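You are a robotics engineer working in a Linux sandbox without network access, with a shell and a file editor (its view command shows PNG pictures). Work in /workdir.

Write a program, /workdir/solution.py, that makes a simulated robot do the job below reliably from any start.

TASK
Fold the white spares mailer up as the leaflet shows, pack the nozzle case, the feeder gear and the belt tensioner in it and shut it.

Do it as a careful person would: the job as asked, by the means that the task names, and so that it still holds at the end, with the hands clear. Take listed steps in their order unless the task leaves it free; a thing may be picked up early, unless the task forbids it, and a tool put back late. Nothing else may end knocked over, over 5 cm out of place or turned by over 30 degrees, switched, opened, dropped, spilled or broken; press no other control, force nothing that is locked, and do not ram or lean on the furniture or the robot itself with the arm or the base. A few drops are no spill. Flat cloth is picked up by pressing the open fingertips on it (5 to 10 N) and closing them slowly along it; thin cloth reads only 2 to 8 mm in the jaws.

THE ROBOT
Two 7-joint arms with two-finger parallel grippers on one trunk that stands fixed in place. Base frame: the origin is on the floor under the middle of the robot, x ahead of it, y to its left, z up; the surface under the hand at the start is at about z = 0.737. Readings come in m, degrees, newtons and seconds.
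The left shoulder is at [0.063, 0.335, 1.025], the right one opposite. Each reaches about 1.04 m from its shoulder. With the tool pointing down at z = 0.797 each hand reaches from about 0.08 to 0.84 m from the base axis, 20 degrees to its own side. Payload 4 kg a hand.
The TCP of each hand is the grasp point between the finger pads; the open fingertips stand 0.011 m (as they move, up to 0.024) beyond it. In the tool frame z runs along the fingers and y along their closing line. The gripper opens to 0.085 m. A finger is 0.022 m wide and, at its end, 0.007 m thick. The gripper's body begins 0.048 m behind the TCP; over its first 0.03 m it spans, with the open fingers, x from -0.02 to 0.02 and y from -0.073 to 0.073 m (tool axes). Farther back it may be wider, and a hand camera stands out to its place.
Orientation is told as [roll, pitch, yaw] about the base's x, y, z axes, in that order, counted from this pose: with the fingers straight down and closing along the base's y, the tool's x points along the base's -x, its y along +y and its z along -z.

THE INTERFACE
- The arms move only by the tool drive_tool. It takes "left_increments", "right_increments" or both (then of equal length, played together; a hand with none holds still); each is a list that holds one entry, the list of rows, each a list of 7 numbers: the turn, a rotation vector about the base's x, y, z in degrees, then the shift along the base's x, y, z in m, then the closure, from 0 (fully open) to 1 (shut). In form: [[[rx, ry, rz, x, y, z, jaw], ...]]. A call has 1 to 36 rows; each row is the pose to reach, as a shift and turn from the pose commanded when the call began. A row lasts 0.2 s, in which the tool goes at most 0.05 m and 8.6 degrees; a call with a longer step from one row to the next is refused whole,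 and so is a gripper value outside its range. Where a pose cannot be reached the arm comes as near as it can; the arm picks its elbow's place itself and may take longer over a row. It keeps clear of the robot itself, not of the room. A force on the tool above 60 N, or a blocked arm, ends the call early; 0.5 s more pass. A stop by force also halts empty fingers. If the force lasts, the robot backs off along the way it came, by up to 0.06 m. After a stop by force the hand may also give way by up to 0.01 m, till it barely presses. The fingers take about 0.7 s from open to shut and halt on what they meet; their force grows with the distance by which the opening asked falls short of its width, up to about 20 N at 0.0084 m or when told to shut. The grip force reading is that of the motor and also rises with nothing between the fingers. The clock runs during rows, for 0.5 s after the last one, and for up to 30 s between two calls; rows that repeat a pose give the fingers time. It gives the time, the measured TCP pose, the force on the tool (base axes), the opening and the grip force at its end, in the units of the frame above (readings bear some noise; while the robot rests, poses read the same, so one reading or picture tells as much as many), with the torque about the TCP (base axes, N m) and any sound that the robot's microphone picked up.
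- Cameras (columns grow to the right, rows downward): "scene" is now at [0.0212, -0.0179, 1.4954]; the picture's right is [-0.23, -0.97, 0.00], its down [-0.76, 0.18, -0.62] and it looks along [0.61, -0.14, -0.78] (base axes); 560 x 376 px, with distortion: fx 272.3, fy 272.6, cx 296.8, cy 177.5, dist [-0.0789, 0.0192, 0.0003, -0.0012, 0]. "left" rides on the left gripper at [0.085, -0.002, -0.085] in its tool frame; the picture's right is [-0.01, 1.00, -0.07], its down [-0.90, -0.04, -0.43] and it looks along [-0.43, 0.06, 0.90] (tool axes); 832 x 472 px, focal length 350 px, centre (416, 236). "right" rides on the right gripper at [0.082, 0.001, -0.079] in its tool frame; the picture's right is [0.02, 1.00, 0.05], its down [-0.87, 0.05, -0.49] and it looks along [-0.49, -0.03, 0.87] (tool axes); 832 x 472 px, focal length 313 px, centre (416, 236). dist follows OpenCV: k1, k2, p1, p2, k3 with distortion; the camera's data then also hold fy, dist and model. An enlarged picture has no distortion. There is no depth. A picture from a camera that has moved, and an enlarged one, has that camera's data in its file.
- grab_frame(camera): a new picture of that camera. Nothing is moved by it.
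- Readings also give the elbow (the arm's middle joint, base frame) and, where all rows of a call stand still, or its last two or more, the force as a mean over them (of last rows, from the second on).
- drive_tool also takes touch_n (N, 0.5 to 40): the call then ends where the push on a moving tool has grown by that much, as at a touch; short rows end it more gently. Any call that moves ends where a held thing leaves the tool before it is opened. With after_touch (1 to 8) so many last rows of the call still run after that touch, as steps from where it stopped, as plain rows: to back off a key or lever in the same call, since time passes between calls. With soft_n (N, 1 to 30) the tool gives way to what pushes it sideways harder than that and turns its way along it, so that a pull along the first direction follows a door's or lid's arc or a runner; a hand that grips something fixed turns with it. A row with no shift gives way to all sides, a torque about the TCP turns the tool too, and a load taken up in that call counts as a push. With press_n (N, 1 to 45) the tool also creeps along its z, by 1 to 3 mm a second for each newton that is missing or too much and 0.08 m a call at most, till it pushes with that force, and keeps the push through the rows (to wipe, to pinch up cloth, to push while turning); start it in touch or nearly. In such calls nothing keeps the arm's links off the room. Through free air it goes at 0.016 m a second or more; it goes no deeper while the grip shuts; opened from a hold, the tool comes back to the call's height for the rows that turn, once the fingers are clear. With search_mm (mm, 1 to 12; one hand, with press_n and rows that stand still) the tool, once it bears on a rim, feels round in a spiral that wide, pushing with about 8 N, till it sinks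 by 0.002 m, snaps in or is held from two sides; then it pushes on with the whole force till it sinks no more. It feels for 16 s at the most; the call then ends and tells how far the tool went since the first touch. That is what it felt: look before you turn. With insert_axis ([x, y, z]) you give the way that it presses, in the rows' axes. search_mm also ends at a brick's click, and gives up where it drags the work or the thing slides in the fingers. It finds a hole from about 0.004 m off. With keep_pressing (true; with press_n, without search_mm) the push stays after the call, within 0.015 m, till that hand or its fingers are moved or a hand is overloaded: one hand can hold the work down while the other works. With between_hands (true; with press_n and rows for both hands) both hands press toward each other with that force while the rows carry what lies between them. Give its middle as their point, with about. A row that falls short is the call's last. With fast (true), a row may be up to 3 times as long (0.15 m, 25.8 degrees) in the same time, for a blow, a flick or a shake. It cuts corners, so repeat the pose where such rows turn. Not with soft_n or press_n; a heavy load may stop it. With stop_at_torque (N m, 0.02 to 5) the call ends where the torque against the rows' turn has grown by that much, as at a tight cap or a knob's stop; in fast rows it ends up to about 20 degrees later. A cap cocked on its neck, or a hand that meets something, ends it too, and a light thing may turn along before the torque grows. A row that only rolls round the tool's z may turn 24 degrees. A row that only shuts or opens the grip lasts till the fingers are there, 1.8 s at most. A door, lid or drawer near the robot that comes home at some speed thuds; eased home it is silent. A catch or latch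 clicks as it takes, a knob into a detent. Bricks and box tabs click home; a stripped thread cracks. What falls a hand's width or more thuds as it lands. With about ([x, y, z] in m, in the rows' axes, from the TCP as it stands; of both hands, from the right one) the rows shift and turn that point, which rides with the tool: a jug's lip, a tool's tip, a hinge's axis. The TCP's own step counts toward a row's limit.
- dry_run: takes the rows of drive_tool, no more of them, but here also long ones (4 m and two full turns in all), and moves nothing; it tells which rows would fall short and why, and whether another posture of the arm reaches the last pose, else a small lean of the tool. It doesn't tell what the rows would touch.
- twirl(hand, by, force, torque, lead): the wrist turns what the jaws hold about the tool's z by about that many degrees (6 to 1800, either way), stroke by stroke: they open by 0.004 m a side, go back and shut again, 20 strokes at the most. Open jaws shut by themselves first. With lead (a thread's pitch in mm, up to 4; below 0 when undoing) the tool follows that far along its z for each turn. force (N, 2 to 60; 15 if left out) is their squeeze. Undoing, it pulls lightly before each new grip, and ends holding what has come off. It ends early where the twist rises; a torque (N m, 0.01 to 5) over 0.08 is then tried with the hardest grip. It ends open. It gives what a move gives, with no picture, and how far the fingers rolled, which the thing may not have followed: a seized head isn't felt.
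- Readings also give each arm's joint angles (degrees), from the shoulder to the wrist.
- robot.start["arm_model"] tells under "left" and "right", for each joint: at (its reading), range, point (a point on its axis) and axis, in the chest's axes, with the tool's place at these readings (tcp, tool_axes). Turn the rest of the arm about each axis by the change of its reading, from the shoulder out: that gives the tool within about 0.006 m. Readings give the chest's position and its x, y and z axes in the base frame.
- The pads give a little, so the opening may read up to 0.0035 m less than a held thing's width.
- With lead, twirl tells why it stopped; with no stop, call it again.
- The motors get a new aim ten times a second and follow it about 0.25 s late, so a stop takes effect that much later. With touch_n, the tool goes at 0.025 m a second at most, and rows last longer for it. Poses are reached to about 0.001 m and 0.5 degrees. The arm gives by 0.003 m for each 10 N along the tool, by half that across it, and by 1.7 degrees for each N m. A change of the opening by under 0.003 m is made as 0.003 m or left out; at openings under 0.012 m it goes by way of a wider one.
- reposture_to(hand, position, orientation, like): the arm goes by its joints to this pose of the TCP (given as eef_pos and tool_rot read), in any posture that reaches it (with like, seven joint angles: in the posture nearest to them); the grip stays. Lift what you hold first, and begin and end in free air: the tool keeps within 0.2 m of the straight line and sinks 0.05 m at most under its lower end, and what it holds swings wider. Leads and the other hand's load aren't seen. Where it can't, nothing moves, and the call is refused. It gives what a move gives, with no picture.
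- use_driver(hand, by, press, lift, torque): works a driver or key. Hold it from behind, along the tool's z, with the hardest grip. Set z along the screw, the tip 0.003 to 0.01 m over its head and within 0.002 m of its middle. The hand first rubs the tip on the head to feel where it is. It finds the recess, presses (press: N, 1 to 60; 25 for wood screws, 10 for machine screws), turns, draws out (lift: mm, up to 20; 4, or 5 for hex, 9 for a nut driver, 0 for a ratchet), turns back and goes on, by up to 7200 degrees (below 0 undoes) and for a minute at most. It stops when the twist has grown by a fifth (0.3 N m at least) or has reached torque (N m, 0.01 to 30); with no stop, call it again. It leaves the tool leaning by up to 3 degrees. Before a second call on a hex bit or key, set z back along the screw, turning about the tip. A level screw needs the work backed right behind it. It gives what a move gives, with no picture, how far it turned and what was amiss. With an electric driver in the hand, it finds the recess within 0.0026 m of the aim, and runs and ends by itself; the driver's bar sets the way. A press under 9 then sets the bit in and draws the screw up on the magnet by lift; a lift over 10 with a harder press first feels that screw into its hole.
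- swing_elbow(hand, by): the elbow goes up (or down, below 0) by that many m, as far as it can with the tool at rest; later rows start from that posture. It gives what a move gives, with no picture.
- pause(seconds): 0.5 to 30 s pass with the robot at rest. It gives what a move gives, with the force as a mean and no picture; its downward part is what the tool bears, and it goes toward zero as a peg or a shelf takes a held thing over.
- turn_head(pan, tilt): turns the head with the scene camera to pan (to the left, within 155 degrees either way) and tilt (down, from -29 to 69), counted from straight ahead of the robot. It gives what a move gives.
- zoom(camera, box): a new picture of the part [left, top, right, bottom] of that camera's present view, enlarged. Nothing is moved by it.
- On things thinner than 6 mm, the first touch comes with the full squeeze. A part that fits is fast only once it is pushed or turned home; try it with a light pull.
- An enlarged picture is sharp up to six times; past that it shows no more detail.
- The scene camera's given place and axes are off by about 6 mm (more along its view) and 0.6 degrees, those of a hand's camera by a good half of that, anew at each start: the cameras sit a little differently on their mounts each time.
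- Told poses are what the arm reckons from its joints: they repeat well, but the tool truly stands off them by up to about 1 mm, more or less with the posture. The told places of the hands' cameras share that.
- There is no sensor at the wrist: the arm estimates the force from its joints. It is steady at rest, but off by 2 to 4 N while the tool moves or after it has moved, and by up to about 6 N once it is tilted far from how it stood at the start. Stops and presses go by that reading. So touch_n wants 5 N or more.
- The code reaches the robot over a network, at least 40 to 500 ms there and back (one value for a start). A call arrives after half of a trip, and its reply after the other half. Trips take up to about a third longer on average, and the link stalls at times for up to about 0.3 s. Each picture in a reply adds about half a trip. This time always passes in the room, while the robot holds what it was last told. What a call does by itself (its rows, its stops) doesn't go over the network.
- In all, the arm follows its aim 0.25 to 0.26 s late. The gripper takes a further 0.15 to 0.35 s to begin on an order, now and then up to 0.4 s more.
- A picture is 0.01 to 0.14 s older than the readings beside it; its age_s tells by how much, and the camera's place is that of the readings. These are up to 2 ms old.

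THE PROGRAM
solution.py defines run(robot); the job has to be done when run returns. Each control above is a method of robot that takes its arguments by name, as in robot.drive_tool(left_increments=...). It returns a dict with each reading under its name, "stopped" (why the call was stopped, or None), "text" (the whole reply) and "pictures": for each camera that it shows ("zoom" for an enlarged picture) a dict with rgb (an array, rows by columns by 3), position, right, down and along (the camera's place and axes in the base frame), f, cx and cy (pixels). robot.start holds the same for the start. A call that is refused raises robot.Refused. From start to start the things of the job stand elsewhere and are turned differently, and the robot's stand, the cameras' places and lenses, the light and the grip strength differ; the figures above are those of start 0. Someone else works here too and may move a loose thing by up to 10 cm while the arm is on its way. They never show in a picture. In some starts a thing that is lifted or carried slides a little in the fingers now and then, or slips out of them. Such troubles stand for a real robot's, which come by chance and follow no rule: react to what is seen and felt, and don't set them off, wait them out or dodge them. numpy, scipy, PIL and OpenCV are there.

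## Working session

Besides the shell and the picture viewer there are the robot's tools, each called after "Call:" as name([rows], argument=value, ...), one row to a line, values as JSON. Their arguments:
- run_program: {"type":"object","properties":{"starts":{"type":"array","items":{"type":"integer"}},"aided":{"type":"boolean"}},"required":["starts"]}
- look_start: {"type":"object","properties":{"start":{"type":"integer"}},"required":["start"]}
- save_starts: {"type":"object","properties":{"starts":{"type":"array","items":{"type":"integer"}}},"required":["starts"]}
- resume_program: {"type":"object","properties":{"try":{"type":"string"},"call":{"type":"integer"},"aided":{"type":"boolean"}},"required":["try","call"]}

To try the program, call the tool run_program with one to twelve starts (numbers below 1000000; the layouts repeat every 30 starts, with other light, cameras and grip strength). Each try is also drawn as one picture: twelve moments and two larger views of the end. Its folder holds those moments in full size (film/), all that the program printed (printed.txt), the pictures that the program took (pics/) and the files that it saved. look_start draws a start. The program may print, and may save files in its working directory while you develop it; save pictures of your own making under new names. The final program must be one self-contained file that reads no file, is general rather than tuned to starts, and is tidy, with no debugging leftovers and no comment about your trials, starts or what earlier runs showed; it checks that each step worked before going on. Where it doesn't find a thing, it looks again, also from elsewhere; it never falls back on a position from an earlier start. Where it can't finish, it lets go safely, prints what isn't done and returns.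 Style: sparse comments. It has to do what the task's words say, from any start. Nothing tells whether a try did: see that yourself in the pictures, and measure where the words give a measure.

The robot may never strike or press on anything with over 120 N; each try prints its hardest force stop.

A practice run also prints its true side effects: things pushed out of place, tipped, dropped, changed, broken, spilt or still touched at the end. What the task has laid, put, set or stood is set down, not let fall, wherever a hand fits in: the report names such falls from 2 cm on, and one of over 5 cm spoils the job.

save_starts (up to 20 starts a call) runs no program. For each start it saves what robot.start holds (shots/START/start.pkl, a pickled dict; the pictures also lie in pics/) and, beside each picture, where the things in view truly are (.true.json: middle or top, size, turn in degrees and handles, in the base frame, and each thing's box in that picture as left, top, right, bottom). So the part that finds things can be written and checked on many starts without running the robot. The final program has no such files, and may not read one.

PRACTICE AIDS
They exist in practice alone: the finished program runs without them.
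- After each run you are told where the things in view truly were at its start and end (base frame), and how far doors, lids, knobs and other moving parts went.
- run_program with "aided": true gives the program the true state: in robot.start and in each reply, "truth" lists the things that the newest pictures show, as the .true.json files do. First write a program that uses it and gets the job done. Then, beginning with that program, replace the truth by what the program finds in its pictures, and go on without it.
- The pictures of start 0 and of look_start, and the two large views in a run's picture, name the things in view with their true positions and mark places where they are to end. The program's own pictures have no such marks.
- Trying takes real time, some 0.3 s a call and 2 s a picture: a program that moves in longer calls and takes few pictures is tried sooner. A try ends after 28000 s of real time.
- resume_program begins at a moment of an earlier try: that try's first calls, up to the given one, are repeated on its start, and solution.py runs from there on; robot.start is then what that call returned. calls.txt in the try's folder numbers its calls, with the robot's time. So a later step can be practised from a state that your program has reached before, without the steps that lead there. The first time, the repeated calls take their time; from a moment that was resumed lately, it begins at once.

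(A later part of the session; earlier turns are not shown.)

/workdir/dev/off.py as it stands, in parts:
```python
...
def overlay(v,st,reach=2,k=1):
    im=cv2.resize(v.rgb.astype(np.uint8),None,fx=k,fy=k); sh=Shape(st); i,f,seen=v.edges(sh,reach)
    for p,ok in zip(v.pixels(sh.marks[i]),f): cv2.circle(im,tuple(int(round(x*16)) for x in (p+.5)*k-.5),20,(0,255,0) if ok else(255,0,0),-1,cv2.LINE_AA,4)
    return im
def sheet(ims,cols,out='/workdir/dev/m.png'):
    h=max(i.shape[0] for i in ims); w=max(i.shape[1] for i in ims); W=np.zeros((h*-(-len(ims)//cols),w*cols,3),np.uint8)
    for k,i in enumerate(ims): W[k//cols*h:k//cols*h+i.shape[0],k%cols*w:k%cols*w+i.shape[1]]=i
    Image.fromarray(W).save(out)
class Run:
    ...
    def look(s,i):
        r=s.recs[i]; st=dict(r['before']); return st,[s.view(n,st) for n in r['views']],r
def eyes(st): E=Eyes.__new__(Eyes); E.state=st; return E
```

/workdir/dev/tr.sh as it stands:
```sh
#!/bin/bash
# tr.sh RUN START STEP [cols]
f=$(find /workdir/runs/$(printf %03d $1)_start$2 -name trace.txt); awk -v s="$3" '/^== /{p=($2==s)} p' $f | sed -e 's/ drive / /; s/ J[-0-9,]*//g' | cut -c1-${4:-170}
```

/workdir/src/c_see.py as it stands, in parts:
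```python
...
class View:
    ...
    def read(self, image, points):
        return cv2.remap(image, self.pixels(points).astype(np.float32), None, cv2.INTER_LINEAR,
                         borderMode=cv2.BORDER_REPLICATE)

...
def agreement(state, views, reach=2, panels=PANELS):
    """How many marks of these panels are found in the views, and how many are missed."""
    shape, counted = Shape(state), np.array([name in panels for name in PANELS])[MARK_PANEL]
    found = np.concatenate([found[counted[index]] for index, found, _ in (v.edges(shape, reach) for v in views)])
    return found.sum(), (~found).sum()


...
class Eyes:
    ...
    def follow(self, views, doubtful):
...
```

Call:
run_program(starts=[39,40,45,31,34,35,36,37], aided=true)

```text
start 39: the program ran to its end; ended at 778 s after 377 calls; force stops 0; side effects: none; picture: runs/044_start39/film.png
truly, at the start (base frame, m): white spares mailer middle [0.619, 0.137, 0.747], turned 133.0 degrees; nozzle case middle [0.688, 0.381, 0.754], turned 94.0 degrees; white spares mailer inside top [0.616, 0.134, 0.748], turned 133.0 degrees; feeder gear middle [0.688, -0.165, 0.754], turned -83.0 degrees; belt tensioner middle [0.641, -0.273, 0.753], turned -90.0 degrees; white spares mailer right front ear middle [0.604, 0.277, 0.747], turned to -0.0 degrees (shut 90.0, open 0.0); white spares mailer right wall top middle [0.506, 0.258, 0.747], turned to 0.0 degrees (shut 90.0, open 0.0); white spares mailer right inner wall middle [0.48, 0.285, 0.747], turned to 0.0 degrees (shut 90.0, open 0.0); white spares mailer right outer wall middle [0.532, 0.23, 0.747], turned to -0.0 degrees (shut 90.0, open 0.0); white spares mailer front wall middle [0.682, 0.195, 0.747], turned to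 0.0 degrees (shut 90.0, open 0.0); white spares mailer right back ear middle [0.48, 0.161, 0.747], turned to 0.0 degrees (shut 90.0, open 0.0); white spares mailer tuck flap middle [0.436, -0.035, 0.747], turned to -0.0 degrees (shut 90.0, open 0.0); white spares mailer left lid wing middle [0.569, -0.058, 0.747], turned to 0.0 degrees (shut 90.0, open 0.0); white spares mailer back wall middle [0.556, 0.078, 0.747], turned to -0.0 degrees (shut 90.0, open 0.0); white spares mailer lid middle [0.495, 0.02, 0.747], turned to -0.0 degrees (shut 90.0, open 0.0); white spares mailer right lid wing middle [0.422, 0.099, 0.747], turned to -0.0 degrees (shut 90.0, open 0.0)
truly, at the end (base frame, m): white spares mailer middle [0.587, 0.001, 0.747], turned -89.0 degrees; white spares mailer right wall top middle [0.588, -0.089, 0.816], turned to 90.1 degrees (shut 90.0, open 0.0); white spares mailer left wall top middle [0.585, 0.091, 0.816], turned to 88.0 degrees (shut 90.0, open 0.0); white spares mailer right front ear middle [0.559, -0.089, 0.78], turned to 89.5 degrees (shut 90.0, open 0.0); white spares mailer right outer wall middle [0.588, -0.092, 0.782], turned to 89.6 degrees (shut 90.0, open 0.0); white spares mailer left outer wall middle [0.585, 0.095, 0.782], turned to 89.6 degrees (shut 90.0, open 0.0); white spares mailer left front ear middle [0.556, 0.091, 0.78], turned to 89.5 degrees (shut 90.0, open 0.0); white spares mailer right inner wall middle [0.588, -0.085, 0.782], turned to 89.3 degrees (shut 90.0, open 0.0); white spares mailer right lid wing middle [0.59, -0.079, 0.789], turned to 94.9 degrees (shut 90.0, open 0.0); white spares mailer left inner wall middle [0.585, 0.088, 0.783], turned to 91.4 degrees (shut 90.0, open 0.0); white spares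 mailer left lid wing middle [0.587, 0.081, 0.789], turned to 94.3 degrees (shut 90.0, open 0.0); white spares mailer lid middle [0.587, 0.001, 0.814], turned to 91.0 degrees (shut 90.0, open 0.0); white spares mailer tuck flap middle [0.538, 0.0, 0.781], turned to 88.6 degrees (shut 90.0, open 0.0); white spares mailer front wall middle [0.535, 0.0, 0.781], turned to 89.3 degrees (shut 90.0, open 0.0); white spares mailer back wall middle [0.638, 0.002, 0.782], turned to 91.1 degrees (shut 90.0, open 0.0)
truly, parts that move: white spares mailer right front ear turns from 90 (shut) to 0 (open) degrees: -0 at the start, -10.4 to 151.8 on the way, 89.5 at the end; white spares mailer right wall top turns from 90 (shut) to 0 (open) degrees: 0 at the start, 0 to 90.6 on the way, 90.1 at the end; white spares mailer right inner wall turns from 90 (shut) to 0 (open) degrees: 0 at the start, 0 to 109.5 on the way, 89.3 at the end; white spares mailer right outer wall turns from 90 (shut) to 0 (open) degrees: -0 at the start, -0 to 90.4 on the way, 89.6 at the end; white spares mailer front wall turns from 90 (shut) to 0 (open) degrees: 0 at the start, 0 to 140.1 on the way, 89.3 at the end; white spares mailer right back ear turns from 90 (shut) to 0 (open) degrees: 0 at the start, -18.6 to 153.2 on the way, 89.5 at the end; white spares mailer tuck flap turns from 90 (shut) to 0 (open) degrees: -0 at the start, -0.2 to 120.8 on the way, 88.6 at the end; white spares mailer left lid wing turns from 90 (shut) to 0 (open) degrees: 0 at the start, 0 to 160.9 on the way, 94.3 at the end
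The mailer is folded, packed and shut.
t777 Fmax 32

start 40: the program ran to its end; ended at 732 s after 337 calls; force stops 0; side effects: none; picture: runs/044_start40/film.png
truly, at the start (base frame, m): white spares mailer middle [0.594, -0.183, 0.739], turned -106.0 degrees; nozzle case middle [0.718, 0.223, 0.745], turned -6.0 degrees; white spares mailer inside top [0.598, -0.184, 0.74], turned -106.0 degrees; feeder gear middle [0.459, -0.469, 0.745], turned -53.0 degrees; belt tensioner middle [0.664, -0.411, 0.745], turned 77.0 degrees; white spares mailer left front ear middle [0.544, -0.051, 0.739], turned to -0.0 degrees (shut 90.0, open 0.0); white spares mailer right inner wall middle [0.538, -0.378, 0.739], turned to -0.0 degrees (shut 90.0, open 0.0); white spares mailer right wall top middle [0.548, -0.342, 0.739], turned to -0.0 degrees (shut 90.0, open 0.0); white spares mailer front wall middle [0.512, -0.159, 0.739], turned to 0.0 degrees (shut 90.0, open 0.0); white spares mailer right outer wall middle [0.559, -0.306, 0.739], turned to -0.0 degrees (shut 90.0, open 0.0); white spares mailer right front ear middle [0.482, -0.268, 0.739], turned to -0.0 degrees (shut 90.0, open 0.0); white spares mailer left outer wall middle [0.629, -0.06, 0.739], turned to -0.0 degrees (shut 90.0, open 0.0); white spares mailer left wall top middle [0.64, -0.023, 0.739], turned to -0.0 degrees (shut 90.0, open 0.0); white spares mailer left inner wall middle [0.65, 0.012, 0.739], turned to -0.0 degrees (shut 90.0, open 0.0); white spares mailer right back ear middle [0.644, -0.314, 0.739], turned to 0.0 degrees (shut 90.0, open 0.0)
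truly, at the end (base frame, m): white spares mailer middle [0.603, 0.019, 0.739], turned -87.0 degrees; nozzle case middle [0.602, 0.067, 0.748], turned 180.0 degrees; white spares mailer inside top [0.607, 0.019, 0.74], turned -87.0 degrees; feeder gear middle [0.623, -0.029, 0.748], turned 66.0 degrees; belt tensioner middle [0.597, 0.004, 0.754], turned -170.0 degrees; white spares mailer tuck flap middle [0.641, 0.021, 0.927], turned to 50.8 degrees (shut 90.0, open 0.0); white spares mailer right lid wing middle [0.643, -0.066, 0.857], turned to 79.3 degrees (shut 90.0, open 0.0); white spares mailer left lid wing middle [0.658, 0.129, 0.856], turned to 0.4 degrees (shut 90.0, open 0.0); white spares mailer lid middle [0.664, 0.022, 0.857], turned to 5.7 degrees (shut 90.0, open 0.0); white spares mailer left wall top middle [0.598, 0.109, 0.808], turned to 87.8 degrees (shut 90.0, open 0.0); white spares mailer right wall top middle [0.607, -0.071, 0.808], turned to 88.2 degrees (shut 90.0, open 0.0); white spares mailer left front ear middle [0.569, 0.107, 0.772], turned to 89.5 degrees (shut 90.0, open 0.0); white spares mailer left inner wall middle [0.598, 0.105, 0.774], turned to 91.6 degrees (shut 90.0, open 0.0); white spares mailer front wall middle [0.551, 0.016, 0.773], turned to 90.1 degrees (shut 90.0, open 0.0); white spares mailer left outer wall middle [0.598, 0.112, 0.773], turned to 89.6 degrees (shut 90.0, open 0.0); white spares mailer right back ear middle [0.64, -0.069, 0.774], turned to 89.5 degrees (shut 90.0, open 0.0)
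truly, parts that move: white spares mailer left front ear turns from 90 (shut) to 0 (open) degrees: -0 at the start, -11.6 to 153.2 on the way, 89.5 at the end; white spares mailer right inner wall turns from 90 (shut) to 0 (open) degrees: -0 at the start, -0 to 109.4 on the way, 91.2 at the end; white spares mailer right wall top turns from 90 (shut) to 0 (open) degrees: -0 at the start, -0 to 89.7 on the way, 88.2 at the end; white spares mailer front wall turns from 90 (shut) to 0 (open) degrees: 0 at the start, 0 to 140.6 on the way, 90.1 at the end; white spares mailer right outer wall turns from 90 (shut) to 0 (open) degrees: -0 at the start, -0 to 90.3 on the way, 89.6 at the end; white spares mailer right front ear turns from 90 (shut) to 0 (open) degrees: -0 at the start, -11.6 to 151.8 on the way, 89.5 at the end; white spares mailer left outer wall turns from 90 (shut) to 0 (open) degrees: -0 at the start, -0 to 90.4 on the way, 89.6 at the end; white spares mailer left wall top turns from 90 (shut) to 0 (open) degrees: -0 at the start, -0.4 to 87.8 on the way, 87.8 at the end
step 10 t721 Trouble("the mailer doesn't look as it should")
Stopped: the mailer doesn't look as it should. Not done: fold the tuck flap; fold in the right wing; fold in the left wing; shut the lid.
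t732 Fmax 27

start 45: the program ran to its end; ended at 803 s after 394 calls; force stops 0; side effects: none; picture: runs/044_start45/film.png
truly, at the start (base frame, m): white spares mailer middle [0.618, 0.2, 0.734], turned -27.0 degrees; nozzle case middle [0.499, 0.474, 0.741], turned 43.0 degrees; white spares mailer inside top [0.62, 0.204, 0.735], turned -27.0 degrees; feeder gear middle [0.675, -0.077, 0.74], turned 49.0 degrees; belt tensioner middle [0.843, -0.028, 0.74], turned -137.0 degrees; white spares mailer left inner wall middle [0.438, 0.293, 0.734], turned to -0.0 degrees (shut 90.0, open 0.0); white spares mailer left wall top middle [0.47, 0.276, 0.734], turned to -0.0 degrees (shut 90.0, open 0.0); white spares mailer left outer wall middle [0.504, 0.259, 0.734], turned to -0.0 degrees (shut 90.0, open 0.0); white spares mailer front wall middle [0.578, 0.124, 0.734], turned to 0.0 degrees (shut 90.0, open 0.0); white spares mailer left back ear middle [0.556, 0.327, 0.734], turned to 0.0 degrees (shut 90.0, open 0.0); white spares mailer left front ear middle [0.479, 0.177, 0.734], turned to -0.0 degrees (shut 90.0, open 0.0); white spares mailer right front ear middle [0.679, 0.073, 0.734], turned to -0.0 degrees (shut 90.0, open 0.0); white spares mailer left lid wing middle [0.6, 0.4, 0.734], turned to 0.0 degrees (shut 90.0, open 0.0); white spares mailer back wall middle [0.657, 0.277, 0.734], turned to -0.0 degrees (shut 90.0, open 0.0); white spares mailer lid middle [0.696, 0.351, 0.734], turned to -0.0 degrees (shut 90.0, open 0.0); white spares mailer right outer wall middle [0.731, 0.141, 0.734], turned to -0.0 degrees (shut 90.0, open 0.0)
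truly, at the end (base frame, m): white spares mailer middle [0.588, 0.001, 0.734], turned -90.0 degrees; white spares mailer right wall top middle [0.587, -0.089, 0.803], turned to 89.2 degrees (shut 90.0, open 0.0); white spares mailer left wall top middle [0.588, 0.091, 0.803], turned to 84.2 degrees (shut 90.0, open 0.0); white spares mailer right front ear middle [0.558, -0.089, 0.767], turned to 89.5 degrees (shut 90.0, open 0.0); white spares mailer right outer wall middle [0.587, -0.092, 0.768], turned to 89.6 degrees (shut 90.0, open 0.0); white spares mailer left outer wall middle [0.588, 0.095, 0.768], turned to 89.6 degrees (shut 90.0, open 0.0); white spares mailer left front ear middle [0.558, 0.091, 0.767], turned to 89.5 degrees (shut 90.0, open 0.0); white spares mailer right inner wall middle [0.587, -0.085, 0.769], turned to 90.2 degrees (shut 90.0, open 0.0); white spares mailer right lid wing middle [0.589, -0.079, 0.776], turned to 93.8 degrees (shut 90.0, open 0.0); white spares mailer left inner wall middle [0.588, 0.087, 0.77], turned to 95.2 degrees (shut 90.0, open 0.0); white spares mailer left lid wing middle [0.59, 0.082, 0.775], turned to 92.8 degrees (shut 90.0, open 0.0); white spares mailer lid middle [0.588, 0.001, 0.801], turned to 91.1 degrees (shut 90.0, open 0.0); white spares mailer front wall middle [0.536, 0.001, 0.768], turned to 89.3 degrees (shut 90.0, open 0.0); white spares mailer tuck flap middle [0.539, 0.001, 0.768], turned to 88.5 degrees (shut 90.0, open 0.0); white spares mailer back wall middle [0.638, 0.001, 0.768], turned to 91.1 degrees (shut 90.0, open 0.0)
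truly, parts that move: white spares mailer left inner wall turns from 90 (shut) to 0 (open) degrees: -0 at the start, -0 to 112.2 on the way, 95.2 at the end; white spares mailer left wall top turns from 90 (shut) to 0 (open) degrees: -0 at the start, -0.5 to 86.1 on the way, 84.2 at the end; white spares mailer left outer wall turns from 90 (shut) to 0 (open) degrees: -0 at the start, -0 to 90.1 on the way, 89.6 at the end; white spares mailer front wall turns from 90 (shut) to 0 (open) degrees: 0 at the start, 0 to 140.3 on the way, 89.3 at the end; white spares mailer left back ear turns from 90 (shut) to 0 (open) degrees: 0 at the start, -17.9 to 151.7 on the way, 89.5 at the end; white spares mailer left front ear turns from 90 (shut) to 0 (open) degrees: -0 at the start, -11 to 148.3 on the way, 89.5 at the end; white spares mailer right front ear turns from 90 (shut) to 0 (open) degrees: -0 at the start, -11 to 152.2 on the way, 89.5 at the end; white spares mailer left lid wing turns from 90 (shut) to 0 (open) degrees: 0 at the start, -0.1 to 157.9 on the way, 92.8 at the end
The mailer is folded, packed and shut.
t802 Fmax 34

start 31: the program ran to its end; ended at 733 s after 353 calls; force stops 0; side effects: none; picture: runs/044_start31/film.png
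truly, at the start (base frame, m): white spares mailer middle [0.565, -0.136, 0.737], turned -102.0 degrees; nozzle case middle [0.599, 0.264, 0.743], turned -33.0 degrees; white spares mailer inside top [0.569, -0.137, 0.739], turned -102.0 degrees; feeder gear middle [0.577, -0.469, 0.743], turned 11.0 degrees; belt tensioner middle [0.843, -0.345, 0.744], turned -33.0 degrees; white spares mailer left inner wall middle [0.607, 0.063, 0.737], turned to -0.0 degrees (shut 90.0, open 0.0); white spares mailer left wall top middle [0.599, 0.026, 0.737], turned to -0.0 degrees (shut 90.0, open 0.0); white spares mailer left front ear middle [0.506, -0.008, 0.737], turned to -0.0 degrees (shut 90.0, open 0.0); white spares mailer left outer wall middle [0.592, -0.011, 0.737], turned to -0.0 degrees (shut 90.0, open 0.0); white spares mailer right inner wall middle [0.524, -0.334, 0.737], turned to -0.0 degrees (shut 90.0, open 0.0); white spares mailer right wall top middle [0.531, -0.298, 0.737], turned to -0.0 degrees (shut 90.0, open 0.0); white spares mailer left back ear middle [0.671, -0.043, 0.737], turned to 0.0 degrees (shut 90.0, open 0.0); white spares mailer right outer wall middle [0.539, -0.261, 0.737], turned to -0.0 degrees (shut 90.0, open 0.0); white spares mailer front wall middle [0.481, -0.118, 0.737], turned to 0.0 degrees (shut 90.0, open 0.0); white spares mailer right front ear middle [0.459, -0.229, 0.737], turned to -0.0 degrees (shut 90.0, open 0.0); white spares mailer right back ear middle [0.625, -0.264, 0.737], turned to 0.0 degrees (shut 90.0, open 0.0)
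truly, at the end (base frame, m): white spares mailer middle [0.548, -0.001, 0.737], turned -91.0 degrees; white spares mailer left wall top middle [0.55, 0.089, 0.806], turned to 85.7 degrees (shut 90.0, open 0.0); white spares mailer right wall top middle [0.547, -0.092, 0.806], turned to 89.8 degrees (shut 90.0, open 0.0); white spares mailer left outer wall middle [0.55, 0.092, 0.772], turned to 89.6 degrees (shut 90.0, open 0.0); white spares mailer left front ear middle [0.521, 0.089, 0.77], turned to 89.5 degrees (shut 90.0, open 0.0); white spares mailer right outer wall middle [0.547, -0.095, 0.772], turned to 89.6 degrees (shut 90.0, open 0.0); white spares mailer right front ear middle [0.518, -0.091, 0.77], turned to 89.5 degrees (shut 90.0, open 0.0); white spares mailer left inner wall middle [0.55, 0.085, 0.773], turned to 93.7 degrees (shut 90.0, open 0.0); white spares mailer right inner wall middle [0.547, -0.088, 0.773], turned to 89.6 degrees (shut 90.0, open 0.0); white spares mailer left lid wing middle [0.553, 0.079, 0.779], turned to 94.0 degrees (shut 90.0, open 0.0); white spares mailer right lid wing middle [0.55, -0.081, 0.779], turned to 95.8 degrees (shut 90.0, open 0.0); white spares mailer lid middle [0.549, -0.001, 0.804], turned to 92.2 degrees (shut 90.0, open 0.0); white spares mailer front wall middle [0.497, -0.001, 0.771], turned to 89.9 degrees (shut 90.0, open 0.0); white spares mailer tuck flap middle [0.5, -0.001, 0.771], turned to 87.4 degrees (shut 90.0, open 0.0); white spares mailer back wall middle [0.6, -0.002, 0.772], turned to 90.5 degrees (shut 90.0, open 0.0)
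truly, parts that move: white spares mailer left inner wall turns from 90 (shut) to 0 (open) degrees: -0 at the start, -0 to 109.4 on the way, 93.7 at the end; white spares mailer left wall top turns from 90 (shut) to 0 (open) degrees: -0 at the start, -0.4 to 87 on the way, 85.7 at the end; white spares mailer left front ear turns from 90 (shut) to 0 (open) degrees: -0 at the start, -12.6 to 149.9 on the way, 89.5 at the end; white spares mailer left outer wall turns from 90 (shut) to 0 (open) degrees: -0 at the start, -0.1 to 90.4 on the way, 89.6 at the end; white spares mailer right inner wall turns from 90 (shut) to 0 (open) degrees: -0 at the start, -0 to 109.6 on the way, 89.6 at the end; white spares mailer right wall top turns from 90 (shut) to 0 (open) degrees: -0 at the start, -0 to 89.9 on the way, 89.8 at the end; white spares mailer left back ear turns from 90 (shut) to 0 (open) degrees: 0 at the start, -19.7 to 154.3 on the way, 89.5 at the end; white spares mailer right outer wall turns from 90 (shut) to 0 (open) degrees: -0 at the start, -0.1 to 90.1 on the way, 89.6 at the end
The mailer is folded, packed and shut.
t733 Fmax 31

start 34: the program ran to its end; ended at 780 s after 348 calls; force stops 0; side effects: none; picture: runs/044_start34/film.png
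truly, at the start (base frame, m): white spares mailer middle [0.627, -0.115, 0.742], turned -74.0 degrees; nozzle case middle [0.552, -0.482, 0.748], turned 135.0 degrees; white spares mailer inside top [0.631, -0.114, 0.744], turned -74.0 degrees; feeder gear middle [0.661, 0.259, 0.749], turned 85.0 degrees; belt tensioner middle [0.722, -0.423, 0.748], turned 39.0 degrees; white spares mailer left inner wall middle [0.572, 0.08, 0.742], turned to -0.0 degrees (shut 90.0, open 0.0); white spares mailer left front ear middle [0.515, -0.029, 0.742], turned to -0.0 degrees (shut 90.0, open 0.0); white spares mailer left wall top middle [0.582, 0.045, 0.742], turned to -0.0 degrees (shut 90.0, open 0.0); white spares mailer right front ear middle [0.576, -0.246, 0.742], turned to -0.0 degrees (shut 90.0, open 0.0); white spares mailer left outer wall middle [0.592, 0.008, 0.742], turned to -0.0 degrees (shut 90.0, open 0.0); white spares mailer front wall middle [0.544, -0.138, 0.742], turned to 0.0 degrees (shut 90.0, open 0.0); white spares mailer right outer wall middle [0.662, -0.238, 0.742], turned to -0.0 degrees (shut 90.0, open 0.0); white spares mailer right wall top middle [0.672, -0.274, 0.742], turned to -0.0 degrees (shut 90.0, open 0.0); white spares mailer left back ear middle [0.677, 0.017, 0.742], turned to 0.0 degrees (shut 90.0, open 0.0); white spares mailer right inner wall middle [0.682, -0.31, 0.742], turned to -0.0 degrees (shut 90.0, open 0.0); white spares mailer back wall middle [0.71, -0.091, 0.742], turned to -0.0 degrees (shut 90.0, open 0.0)
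truly, at the end (base frame, m): white spares mailer middle [0.551, 0.002, 0.742], turned -90.0 degrees; nozzle case middle [0.554, 0.049, 0.751], turned -6.0 degrees; white spares mailer inside top [0.555, 0.002, 0.744], turned -90.0 degrees; feeder gear middle [0.58, -0.043, 0.752], turned -7.0 degrees; belt tensioner middle [0.548, -0.002, 0.751], turned 180.0 degrees; white spares mailer tuck flap middle [0.594, 0.002, 0.928], turned to 59.9 degrees (shut 90.0, open 0.0); white spares mailer right lid wing middle [0.611, -0.105, 0.86], turned to 7.6 degrees (shut 90.0, open 0.0); white spares mailer left lid wing middle [0.615, 0.109, 0.86], turned to 0.0 degrees (shut 90.0, open 0.0); white spares mailer lid middle [0.615, 0.002, 0.861], turned to 1.2 degrees (shut 90.0, open 0.0); white spares mailer left wall top middle [0.552, 0.092, 0.811], turned to 88.2 degrees (shut 90.0, open 0.0); white spares mailer right wall top middle [0.551, -0.088, 0.811], turned to 90.5 degrees (shut 90.0, open 0.0); white spares mailer left front ear middle [0.523, 0.092, 0.775], turned to 89.5 degrees (shut 90.0, open 0.0); white spares mailer left inner wall middle [0.552, 0.089, 0.778], turned to 91.2 degrees (shut 90.0, open 0.0); white spares mailer front wall middle [0.5, 0.002, 0.776], turned to 89.9 degrees (shut 90.0, open 0.0); white spares mailer right back ear middle [0.584, -0.088, 0.778], turned to 89.4 degrees (shut 90.0, open 0.0); white spares mailer left outer wall middle [0.552, 0.096, 0.777], turned to 89.6 degrees (shut 90.0, open 0.0)
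truly, parts that move: white spares mailer left inner wall turns from 90 (shut) to 0 (open) degrees: -0 at the start, -0 to 109.6 on the way, 91.2 at the end; white spares mailer left front ear turns from 90 (shut) to 0 (open) degrees: -0 at the start, -12.7 to 151.1 on the way, 89.5 at the end; white spares mailer left wall top turns from 90 (shut) to 0 (open) degrees: -0 at the start, -0.5 to 88.5 on the way, 88.2 at the end; white spares mailer right front ear turns from 90 (shut) to 0 (open) degrees: -0 at the start, -12.7 to 151.8 on the way, 89.5 at the end; white spares mailer left outer wall turns from 90 (shut) to 0 (open) degrees: -0 at the start, -0 to 90.4 on the way, 89.6 at the end; white spares mailer front wall turns from 90 (shut) to 0 (open) degrees: 0 at the start, 0 to 141.1 on the way, 89.9 at the end; white spares mailer right outer wall turns from 90 (shut) to 0 (open) degrees: -0 at the start, -0 to 90.3 on the way, 89.6 at the end; white spares mailer right wall top turns from 90 (shut) to 0 (open) degrees: -0 at the start, -0 to 91 on the way, 90.5 at the end
step 10 t770 Trouble("the mailer doesn't look as it should")
Stopped: the mailer doesn't look as it should. Not done: fold the tuck flap; fold in the right wing; fold in the left wing; shut the lid.
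t780 Fmax 30

start 35: the program ran to its end; ended at 703 s after 349 calls; force stops 0; side effects: none; picture: runs/044_start35/film.png
truly, at the start (base frame, m): white spares mailer middle [0.585, 0.013, 0.74], turned -129.0 degrees; nozzle case middle [0.801, -0.233, 0.746], turned -172.0 degrees; white spares mailer inside top [0.588, 0.011, 0.741], turned -129.0 degrees; feeder gear middle [0.641, -0.285, 0.746], turned -118.0 degrees; belt tensioner middle [0.587, 0.323, 0.746], turned 124.0 degrees; white spares mailer right inner wall middle [0.457, -0.144, 0.74], turned to -0.0 degrees (shut 90.0, open 0.0); white spares mailer right wall top middle [0.48, -0.115, 0.74], turned to -0.0 degrees (shut 90.0, open 0.0); white spares mailer right back ear middle [0.579, -0.128, 0.74], turned to 0.0 degrees (shut 90.0, open 0.0); white spares mailer right outer wall middle [0.504, -0.086, 0.74], turned to -0.0 degrees (shut 90.0, open 0.0); white spares mailer right lid wing middle [0.649, -0.177, 0.74], turned to 0.0 degrees (shut 90.0, open 0.0); white spares mailer left front ear middle [0.591, 0.154, 0.74], turned to -0.0 degrees (shut 90.0, open 0.0); white spares mailer front wall middle [0.519, 0.067, 0.74], turned to 0.0 degrees (shut 90.0, open 0.0); white spares mailer right front ear middle [0.448, -0.02, 0.74], turned to -0.0 degrees (shut 90.0, open 0.0); white spares mailer left outer wall middle [0.666, 0.112, 0.74], turned to -0.0 degrees (shut 90.0, open 0.0); white spares mailer left wall top middle [0.69, 0.142, 0.74], turned to -0.0 degrees (shut 90.0, open 0.0); white spares mailer back wall middle [0.652, -0.041, 0.74], turned to -0.0 degrees (shut 90.0, open 0.0)
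truly, at the end (base frame, m): white spares mailer middle [0.542, 0.001, 0.74], turned -90.0 degrees; nozzle case middle [0.546, 0.052, 0.749], turned -5.0 degrees; white spares mailer inside top [0.546, 0.001, 0.741], turned -90.0 degrees; feeder gear middle [0.57, -0.046, 0.749], turned 18.0 degrees; belt tensioner middle [0.542, 0.001, 0.749], turned 0.0 degrees; white spares mailer tuck flap middle [0.584, 0.002, 0.925], turned to 60.0 degrees (shut 90.0, open 0.0); white spares mailer right lid wing middle [0.602, -0.106, 0.858], turned to 7.9 degrees (shut 90.0, open 0.0); white spares mailer left lid wing middle [0.605, 0.109, 0.857], turned to 0.1 degrees (shut 90.0, open 0.0); white spares mailer lid middle [0.605, 0.002, 0.858], turned to 1.3 degrees (shut 90.0, open 0.0); white spares mailer left wall top middle [0.542, 0.092, 0.809], turned to 88.2 degrees (shut 90.0, open 0.0); white spares mailer right wall top middle [0.542, -0.089, 0.809], turned to 90.1 degrees (shut 90.0, open 0.0); white spares mailer left front ear middle [0.513, 0.092, 0.773], turned to 89.5 degrees (shut 90.0, open 0.0); white spares mailer left inner wall middle [0.542, 0.088, 0.775], turned to 91.2 degrees (shut 90.0, open 0.0); white spares mailer front wall middle [0.491, 0.001, 0.774], turned to 89.8 degrees (shut 90.0, open 0.0); white spares mailer right back ear middle [0.575, -0.089, 0.775], turned to 89.4 degrees (shut 90.0, open 0.0); white spares mailer right outer wall middle [0.542, -0.092, 0.774], turned to 89.6 degrees (shut 90.0, open 0.0)
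truly, parts that move: white spares mailer right inner wall turns from 90 (shut) to 0 (open) degrees: -0 at the start, -0 to 108.4 on the way, 89.3 at the end; white spares mailer right wall top turns from 90 (shut) to 0 (open) degrees: -0 at the start, -0 to 90.2 on the way, 90.1 at the end; white spares mailer right back ear turns from 90 (shut) to 0 (open) degrees: 0 at the start, -20.7 to 154 on the way, 89.4 at the end; white spares mailer right outer wall turns from 90 (shut) to 0 (open) degrees: -0 at the start, -0 to 90.4 on the way, 89.6 at the end; white spares mailer right lid wing turns from 90 (shut) to 0 (open) degrees: 0 at the start, 0 to 14.8 on the way, 7.9 at the end; white spares mailer left front ear turns from 90 (shut) to 0 (open) degrees: -0 at the start, -10.7 to 149.4 on the way, 89.5 at the end; white spares mailer front wall turns from 90 (shut) to 0 (open) degrees: 0 at the start, 0 to 140.2 on the way, 89.8 at the end; white spares mailer right front ear turns from 90 (shut) to 0 (open) degrees: -0 at the start, -10.7 to 149.6 on the way, 89.5 at the end
step 10 t694 Trouble("the mailer doesn't look as it should")
Stopped: the mailer doesn't look as it should. Not done: fold the tuck flap; fold in the right wing; fold in the left wing; shut the lid.
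t703 Fmax 28

start 36: the program ran to its end; ended at 305 s after 146 calls; force stops 0; side effects: none; picture: runs/044_start36/film.png
truly, at the start (base frame, m): white spares mailer middle [0.62, -0.176, 0.74], turned -71.0 degrees; nozzle case middle [0.474, -0.47, 0.747], turned -53.0 degrees; white spares mailer inside top [0.624, -0.175, 0.742], turned -71.0 degrees; feeder gear middle [0.573, -0.5, 0.747], turned 164.0 degrees; belt tensioner middle [0.796, 0.101, 0.747], turned -26.0 degrees; white spares mailer right front ear middle [0.576, -0.31, 0.74], turned to -0.0 degrees (shut 90.0, open 0.0); white spares mailer right wall top middle [0.673, -0.333, 0.74], turned to -0.0 degrees (shut 90.0, open 0.0); white spares mailer right inner wall middle [0.685, -0.368, 0.74], turned to -0.0 degrees (shut 90.0, open 0.0); white spares mailer left front ear middle [0.504, -0.096, 0.74], turned to -0.0 degrees (shut 90.0, open 0.0); white spares mailer left inner wall middle [0.556, 0.016, 0.74], turned to -0.0 degrees (shut 90.0, open 0.0); white spares mailer right outer wall middle [0.661, -0.297, 0.74], turned to -0.0 degrees (shut 90.0, open 0.0); white spares mailer left wall top middle [0.567, -0.019, 0.74], turned to -0.0 degrees (shut 90.0, open 0.0); white spares mailer front wall middle [0.539, -0.203, 0.74], turned to 0.0 degrees (shut 90.0, open 0.0); white spares mailer left outer wall middle [0.579, -0.055, 0.74], turned to -0.0 degrees (shut 90.0, open 0.0); white spares mailer right back ear middle [0.736, -0.256, 0.74], turned to 0.0 degrees (shut 90.0, open 0.0); white spares mailer left back ear middle [0.665, -0.042, 0.74], turned to 0.0 degrees (shut 90.0, open 0.0)
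truly, at the end (base frame, m): white spares mailer middle [0.583, 0.009, 0.741], turned -83.0 degrees; nozzle case middle [0.474, -0.47, 0.747], turned -53.0 degrees; white spares mailer inside top [0.586, 0.009, 0.742], turned -83.0 degrees; feeder gear middle [0.573, -0.5, 0.747], turned 164.0 degrees; belt tensioner middle [0.638, 0.346, 0.747], turned -27.0 degrees; white spares mailer left front ear middle [0.513, 0.114, 0.773], turned to -0.8 degrees (shut 90.0, open 0.0); white spares mailer right lid wing middle [0.764, -0.073, 0.754], turned to 32.7 degrees (shut 90.0, open 0.0); white spares mailer left wall top middle [0.563, 0.173, 0.741], turned to -0.0 degrees (shut 90.0, open 0.0); white spares mailer left inner wall middle [0.558, 0.21, 0.741], turned to 0.0 degrees (shut 90.0, open 0.0); white spares mailer left outer wall middle [0.567, 0.136, 0.741], turned to 0.4 degrees (shut 90.0, open 0.0); white spares mailer left back ear middle [0.653, 0.131, 0.741], turned to 0.3 degrees (shut 90.0, open 0.0); white spares mailer right back ear middle [0.68, -0.093, 0.741], turned to 1.3 degrees (shut 90.0, open 0.0); leaflet middle [1.002, -0.269, 0.872], turned -107.0 degrees; white spares mailer front wall middle [0.527, 0.002, 0.774], turned to 82.5 degrees (shut 90.0, open 0.0); white spares mailer left lid wing middle [0.738, 0.136, 0.741], turned to 1.2 degrees (shut 90.0, open 0.0); white spares mailer right inner wall middle [0.607, -0.192, 0.742], turned to 0.7 degrees (shut 90.0, open 0.0)
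truly, parts that move: white spares mailer right front ear turns from 90 (shut) to 0 (open) degrees: -0 at the start, -12.9 to -0 on the way, -1.1 at the end; white spares mailer right wall top turns from 90 (shut) to 0 (open) degrees: -0 at the start, -0 to 1.1 on the way, 0.9 at the end; white spares mailer right inner wall turns from 90 (shut) to 0 (open) degrees: -0 at the start, -0 to 0.8 on the way, 0.7 at the end; white spares mailer left front ear turns from 90 (shut) to 0 (open) degrees: -0 at the start, -12.9 to -0 on the way, -0.8 at the end; white spares mailer left inner wall turns from 90 (shut) to 0 (open) degrees: -0 at the start, -0 to -0 on the way, 0 at the end; white spares mailer right outer wall turns from 90 (shut) to 0 (open) degrees: -0 at the start, -0 to 0.2 on the way, 0 at the end; white spares mailer left wall top turns from 90 (shut) to 0 (open) degrees: -0 at the start, -0 to -0 on the way, -0 at the end; white spares mailer front wall turns from 90 (shut) to 0 (open) degrees: 0 at the start, 0 to 141.3 on the way, 82.5 at the end
step 4 t295 Trouble("the back wall doesn't come up")
Stopped: the back wall doesn't come up. Not done: fold up the back wall; fold in the right ears; fold in the left ears; lock the left side wall; lock the right side wall; pack the spares; fold the tuck flap; fold in the right wing; fold in the left wing; shut the lid.
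t305 Fmax 26

start 37: the program ran to its end; ended at 793 s after 400 calls; force stops 0; side effects: none; picture: runs/044_start37/film.png
truly, at the start (base frame, m): white spares mailer middle [0.585, -0.04, 0.745], turned -124.0 degrees; nozzle case middle [0.662, -0.431, 0.752], turned -91.0 degrees; white spares mailer inside top [0.588, -0.042, 0.747], turned -124.0 degrees; feeder gear middle [0.809, 0.109, 0.753], turned -98.0 degrees; belt tensioner middle [0.507, -0.37, 0.752], turned 157.0 degrees; white spares mailer front wall middle [0.514, 0.008, 0.745], turned to 0.0 degrees (shut 90.0, open 0.0); white spares mailer left front ear middle [0.577, 0.101, 0.745], turned to -0.0 degrees (shut 90.0, open 0.0); white spares mailer right front ear middle [0.452, -0.086, 0.745], turned to -0.0 degrees (shut 90.0, open 0.0); white spares mailer left outer wall middle [0.656, 0.067, 0.745], turned to -0.0 degrees (shut 90.0, open 0.0); white spares mailer right inner wall middle [0.472, -0.208, 0.745], turned to -0.0 degrees (shut 90.0, open 0.0); white spares mailer right outer wall middle [0.514, -0.146, 0.745], turned to -0.0 degrees (shut 90.0, open 0.0); white spares mailer left wall top middle [0.677, 0.098, 0.745], turned to -0.0 degrees (shut 90.0, open 0.0); white spares mailer right wall top middle [0.493, -0.178, 0.745], turned to -0.0 degrees (shut 90.0, open 0.0); white spares mailer left inner wall middle [0.698, 0.129, 0.745], turned to -0.0 degrees (shut 90.0, open 0.0); white spares mailer back wall middle [0.656, -0.088, 0.745], turned to -0.0 degrees (shut 90.0, open 0.0); white spares mailer left back ear middle [0.718, 0.007, 0.745], turned to 0.0 degrees (shut 90.0, open 0.0)
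truly, at the end (base frame, m): white spares mailer middle [0.556, 0.008, 0.745], turned -90.0 degrees; white spares mailer right wall top middle [0.557, -0.082, 0.814], turned to 90.4 degrees (shut 90.0, open 0.0); white spares mailer left wall top middle [0.556, 0.098, 0.815], turned to 88.5 degrees (shut 90.0, open 0.0); white spares mailer right front ear middle [0.528, -0.083, 0.779], turned to 89.5 degrees (shut 90.0, open 0.0); white spares mailer right outer wall middle [0.557, -0.086, 0.78], turned to 89.6 degrees (shut 90.0, open 0.0); white spares mailer left outer wall middle [0.556, 0.101, 0.78], turned to 89.6 degrees (shut 90.0, open 0.0); white spares mailer left front ear middle [0.527, 0.098, 0.779], turned to 89.4 degrees (shut 90.0, open 0.0); white spares mailer right inner wall middle [0.557, -0.079, 0.781], turned to 89.0 degrees (shut 90.0, open 0.0); white spares mailer right lid wing middle [0.559, -0.072, 0.787], turned to 94.9 degrees (shut 90.0, open 0.0); white spares mailer left inner wall middle [0.556, 0.094, 0.781], turned to 90.9 degrees (shut 90.0, open 0.0); white spares mailer left lid wing middle [0.558, 0.088, 0.787], turned to 94.9 degrees (shut 90.0, open 0.0); white spares mailer lid middle [0.557, 0.008, 0.812], turned to 91.4 degrees (shut 90.0, open 0.0); white spares mailer front wall middle [0.504, 0.007, 0.78], turned to 89.3 degrees (shut 90.0, open 0.0); white spares mailer tuck flap middle [0.507, 0.007, 0.779], turned to 88.2 degrees (shut 90.0, open 0.0); white spares mailer back wall middle [0.607, 0.008, 0.78], turned to 91.0 degrees (shut 90.0, open 0.0)
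truly, parts that move: white spares mailer front wall turns from 90 (shut) to 0 (open) degrees: 0 at the start, 0 to 142 on the way, 89.3 at the end; white spares mailer left front ear turns from 90 (shut) to 0 (open) degrees: -0 at the start, -14.5 to 150.2 on the way, 89.4 at the end; white spares mailer right front ear turns from 90 (shut) to 0 (open) degrees: -0 at the start, -14.5 to 150.8 on the way, 89.5 at the end; white spares mailer left outer wall turns from 90 (shut) to 0 (open) degrees: -0 at the start, -0 to 90.4 on the way, 89.6 at the end; white spares mailer right inner wall turns from 90 (shut) to 0 (open) degrees: -0 at the start, -0 to 109.6 on the way, 89 at the end; white spares mailer right outer wall turns from 90 (shut) to 0 (open) degrees: -0 at the start, -0.1 to 90 on the way, 89.6 at the end; white spares mailer left wall top turns from 90 (shut) to 0 (open) degrees: -0 at the start, -0.6 to 88.8 on the way, 88.5 at the end; white spares mailer right wall top turns from 90 (shut) to 0 (open) degrees: -0 at the start, -0 to 90.9 on the way, 90.4 at the end
The mailer is folded, packed and shut.
t792 Fmax 35
```

```bash
cd /workdir && python3 dev/sum.py 44 | cut -c1-700; dev/tr.sh 44 35 10 150 | tail -16
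```

```text
044_start31 calls 8 12 3 8 26 6 8 22 23 52 8 7 11 17 | last  l=89(92) rw=90(96) lt=90(86) li=90(94) lw=90(94)
    s8 fold_side:1119 STOP d): the held thing left the tool; s10#32 ok 139/89 0.8,-0.7,-0.2 ; s12 repost; s12#34 ok 204/54 -0.0,2.0,-0.1 t=59(48); s12#35 ok 86/45 1.2,-0.0,-0.1 t=59(48); s13 shut:1270 STOP ): the held thing left the tool;
044_start34 calls 8 18 3 8 26 6 8 23 22 74 12 | last  rw=0(8)
    s1 pick:914 STOP ): the force on the tool changed; s5#14 ok 362/83 1.9,-0.5,-0.6 rw=0(10); s5#15 ok 359/76 1.8,-0.5,-0.6 rw=0(10); s6#16 ok 254/33 0.1,-0.1,-0.8 rw=0(10); s6#17 ok 169/14 0.8,-0.9,-0.5 rw=0(10); s7#20 ok 177/14 0.4,-1.0,-0.5 rw=0(10); s7 fold_side:1116 STOP d): the held thing left the tool; s8 repost; s8#22 ok 191/47 1.9,-1.4,0.4 rw=0(10); s8#24 ok 110/16 2.5,2.6,0.4 rw=0(10); s9#25 ok 163/26 1.1,-0.7,0.4 rw=0(10); s9#28 ok 163/26 1.1,-0.8,0.4 rw=0(10); s9 stow:1174 STOP d): the held thing left the tool; s9 nozzle right#64 err [11.3  8.2]; s9#29 ok 163/26 1.1,-0.8,0.4 rw=0(10); s9#30 ok 164/25 1.1,-0.7,0.4 rw=0(10); s9#31 ok 160/25 1.4,-0.1,0.2 rw=0(10); s9#32 ok 160/25 1
044_start35 calls 8 34 3 8 26 6 8 22 22 63 12 | last  rw=1(8)
    s5#15 ok 345/108 2.3,0.2,0.0 rw=0(10); s5#16 ok 388/64 0.7,0.4,0.1 rfe=95(87) rw=0(10); s6 repost; s6#17 ok 259/32 0.3,1.3,-0.3 rw=0(10); s6#18 ok 157/18 2.0,0.2,0.0 rw=0(10); s7#21 ok 174/14 1.1,0.9,0.2 rw=0(10); s8#23 ok 201/91 -0.8,0.1,0.7 rw=0(10); s8#24 ok 142/19 1.6,0.7,-0.0 rw=-0(10); s8#25 ok 111/11 2.7,2.1,0.2 rw=0(10); s9#26 ok 160/25 1.8,1.3,0.2 rw=0(10); s9#27 ok 163/23 1.6,1.1,0.3 rw=0(10); s9#28 ok 160/26 1.8,1.3,0.2 rw=0(10); s9#29 ok 160/25 1.7,1.3,0.2 rw=0(10); s9#30 ok 160/25 1.8,1.3,0.2 rw=0(10); s9#31 ok 160/26 1.8,1.6,0.1 rw=0(10); s10#35 BAD 123/95 2.2,2.3,0.0 t=47(60) rw=0(8); s10#36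 BAD 131/125 4.9,-0.4,-2.8 ; s10 !! Trouble("the mailer doesn't look as it should")
044_start36 calls 8 12 3 8 52 | last  rw=0(33)
    s4#9 BAD 209/205 2.0,-8.0,-0.2 bw=95(0) rw=0(33); s4#10 ok 520/111 1.1,-0.4,-0.2 rw=0(33); s4#13 ok 421/45 0.5,-0.9,-0.3 rw=0(33); s4#16 ok 395/42 0.2,-1.0,0.0 rw=0(33); s4 !! Trouble("the back wall doesn't come up")
044_start37 calls 8 12 6 8 26 6 8 26 22 77 8 7 11 16 | last  l=90(91) rw=90(95) lw=90(95)
    s8#25 ok 109/17 3.1,3.6,-0.3 ; s9 push_aside:1187 STOP d): the force on the tool change; s9 stow:1174 STOP d): the held thing left the tool; s9 stow:1174  thud STOP stopped in row 8 (r; s9 set_down:926 STOP d): the force on the tool change; s9 belt right#79 err [13.8  0.9]; s10#38 ok 161/98 -2.3,0.6,-0.6 ; s12 repost; s12#40 ok 208/51 0.3,2.5,0.1 t=59(47); s12#41 ok 96/34 0.9,1.2,0.2 t=59(47)
044_start39 calls 8 23 6 8 26 6 8 26 22 52 8 7 11 16 | last  l=91(91) rw=90(95) lw=90(94)
    s6 repost; s8 repost; s10#33 ok 190/59 -0.4,-3.2,-0.1 ; s10#35 ok 154/95 -0.9,4.0,-0.3 t=51(60); s12 repost
044_start40 calls 8 23 3 8 26 6 8 23 22 59 12 | last  l=0(6) rw=-0(79)
    s4#10 ok 341/54 -0.5,-0.1,0.1 rw=0(12); s4#11 ok 303/64 -0.6,-0.4,-0.3 rw=0(12); s5#12 ok 263/36 -1.2,-0.4,-0.3 rw=0(12); s5#13 ok 164/22 0.4,-0.8,-0.4 rw=-0(12); s5#14 ok 355/88 1.3,0.2,-0.4 rw=0(59); s5#15 ok 335/92 0.6,0.0,-0.4 rw=0(59); s6#16 ok 260/42 -0.3,-0.2,-0.5 rw=-0(59); s6#17 ok 162/16 0.6,-0.5,0.4 rw=0(58); s6#18 ok 389/51 0.6,0.1,0.5 rw=0(58); s6#19 ok 369/57 0.2,0.1,0.4 rw=0(58); s7#20 ok 173/16 0.4,-1.1,0.4 rw=0(58); s7 fold_side:1119 STOP ): the held thing left the tool;; s7#21 ok 152/17 0.6,-1.5,-0.1 rw=0(58); s8 repost; s8#22 ok 215/35 -0.2,-1.4,0.0 rw=0(58); s8#24 ok 112/17 2.8,2.0,-0.5 rw=0(79); s9#25 ok 165/28 0.6,-0.4,-0.2 rw=0(79); s9#26 ok 165/28 0.6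,-0.4,-0.3 rw
044_start45 calls 8 23 7 8 26 6 8 26 22 63 8 7 11 17 | last  l=90(91) rw=90(94) lt=90(84) li=90(95)
    s5#16 ok 333/104 1.1,1.1,0.1 bw=79(67); s6 repost; s8 repost; s10#36 ok 173/77 -2.7,3.4,-0.2 ; s12 repost; s12#39 ok 111/16 0.9,3.1,-0.0 ; s13 shut:1270 STOP ): the held thing left the tool;
t678 fold_tuck:1228 R 53,66,208 w3 F-2,-3,-2 | 2,-2,2 y0 t0  l=3 t=-0
t682 fold_tuck:1229 R 52,25,158 w3 F-4,-5,2 | 1,-1,2 y0 t0  l=5 rw=4 t=110
t683 pause fold_tuck:1230 | 1,-1,2 y0 t0 
t686 fold_tuck:1231 R 53,30,190 w3 F-2,-3,-1 | 2,-2,2 y0 t0  rw=8 t=62
t687 fold_tuck:1232 R 53,30,190 w40 F-2,-4,-2 | 2,-2,2 y0 t0  l=1 t=60
t689 fold_tuck:1233 R 191,30,189 w40 F-3,-5,-2 | 2,-2,2 y0 t0 
t690 pause view:572 | 2,-2,2 y0 t0 
  look t690 #35 BAD 123/95 err 2.2,2.3,0.0 t=47(60) rw=0(8)
t692 pause view:572 | 2,-2,2 y0 t0 
t694 pause view:572 | 2,-2,2 y0 t0 
  look t694 #36 BAD 131/125 err 4.9,-0.4,-2.8 rw=1(8)
!! Trouble("the mailer doesn't look as it should")
t696 give_up:1281 R 191,29,190 w40 F-3,-5,-2 | 2,-2,2 y0 t0 
t697 give_up:1282 R 190,30,260 w40 F-2,-3,-2 | 2,-2,2 y0 t0 
t699 give_up:1281 L 49,-54,34 w30 F2,1,0 | 2,-2,2 y0 t0 
t703 give_up:1282 L 49,-54,260 w30 F-1,1,1 | 2,-2,2 y0 t0 
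```

```bash
cd /workdir && python3 - <<'EOF'
exec(open('dev/off.py').read())
ims=[]
for s in (35,40):
    R=Run(f'044_start{s}'); st,V,r=R.look(len(R.recs)-2); E=eyes(st); ok=E.follow(V,r['doubtful']); print(s,ok,[agreement(st,[v]) for v in V],{k:(round(st[k]),round(r['truth'][k])) for k in r['truth'] if abs(st[k]-r['truth'][k])>2})
    for v in V:
        im=overlay(v,st); ims.append(cv2.resize(im,None,fx=400/im.shape[0],fy=400/im.shape[0]))
sheet(ims,2)
EOF
```

```text
35 False [(np.int64(99), np.int64(15)), (np.int64(24), np.int64(80))] {'x': (544, 542), 'y': (3, 1), 'tuck': (47, 60), 'right wing': (0, 8)}
40 False [(np.int64(72), np.int64(32)), (np.int64(39), np.int64(105))] {'x': (601, 603), 'lid': (0, 6), 'left top': (90, 88), 'right wing': (0, 79)}
```

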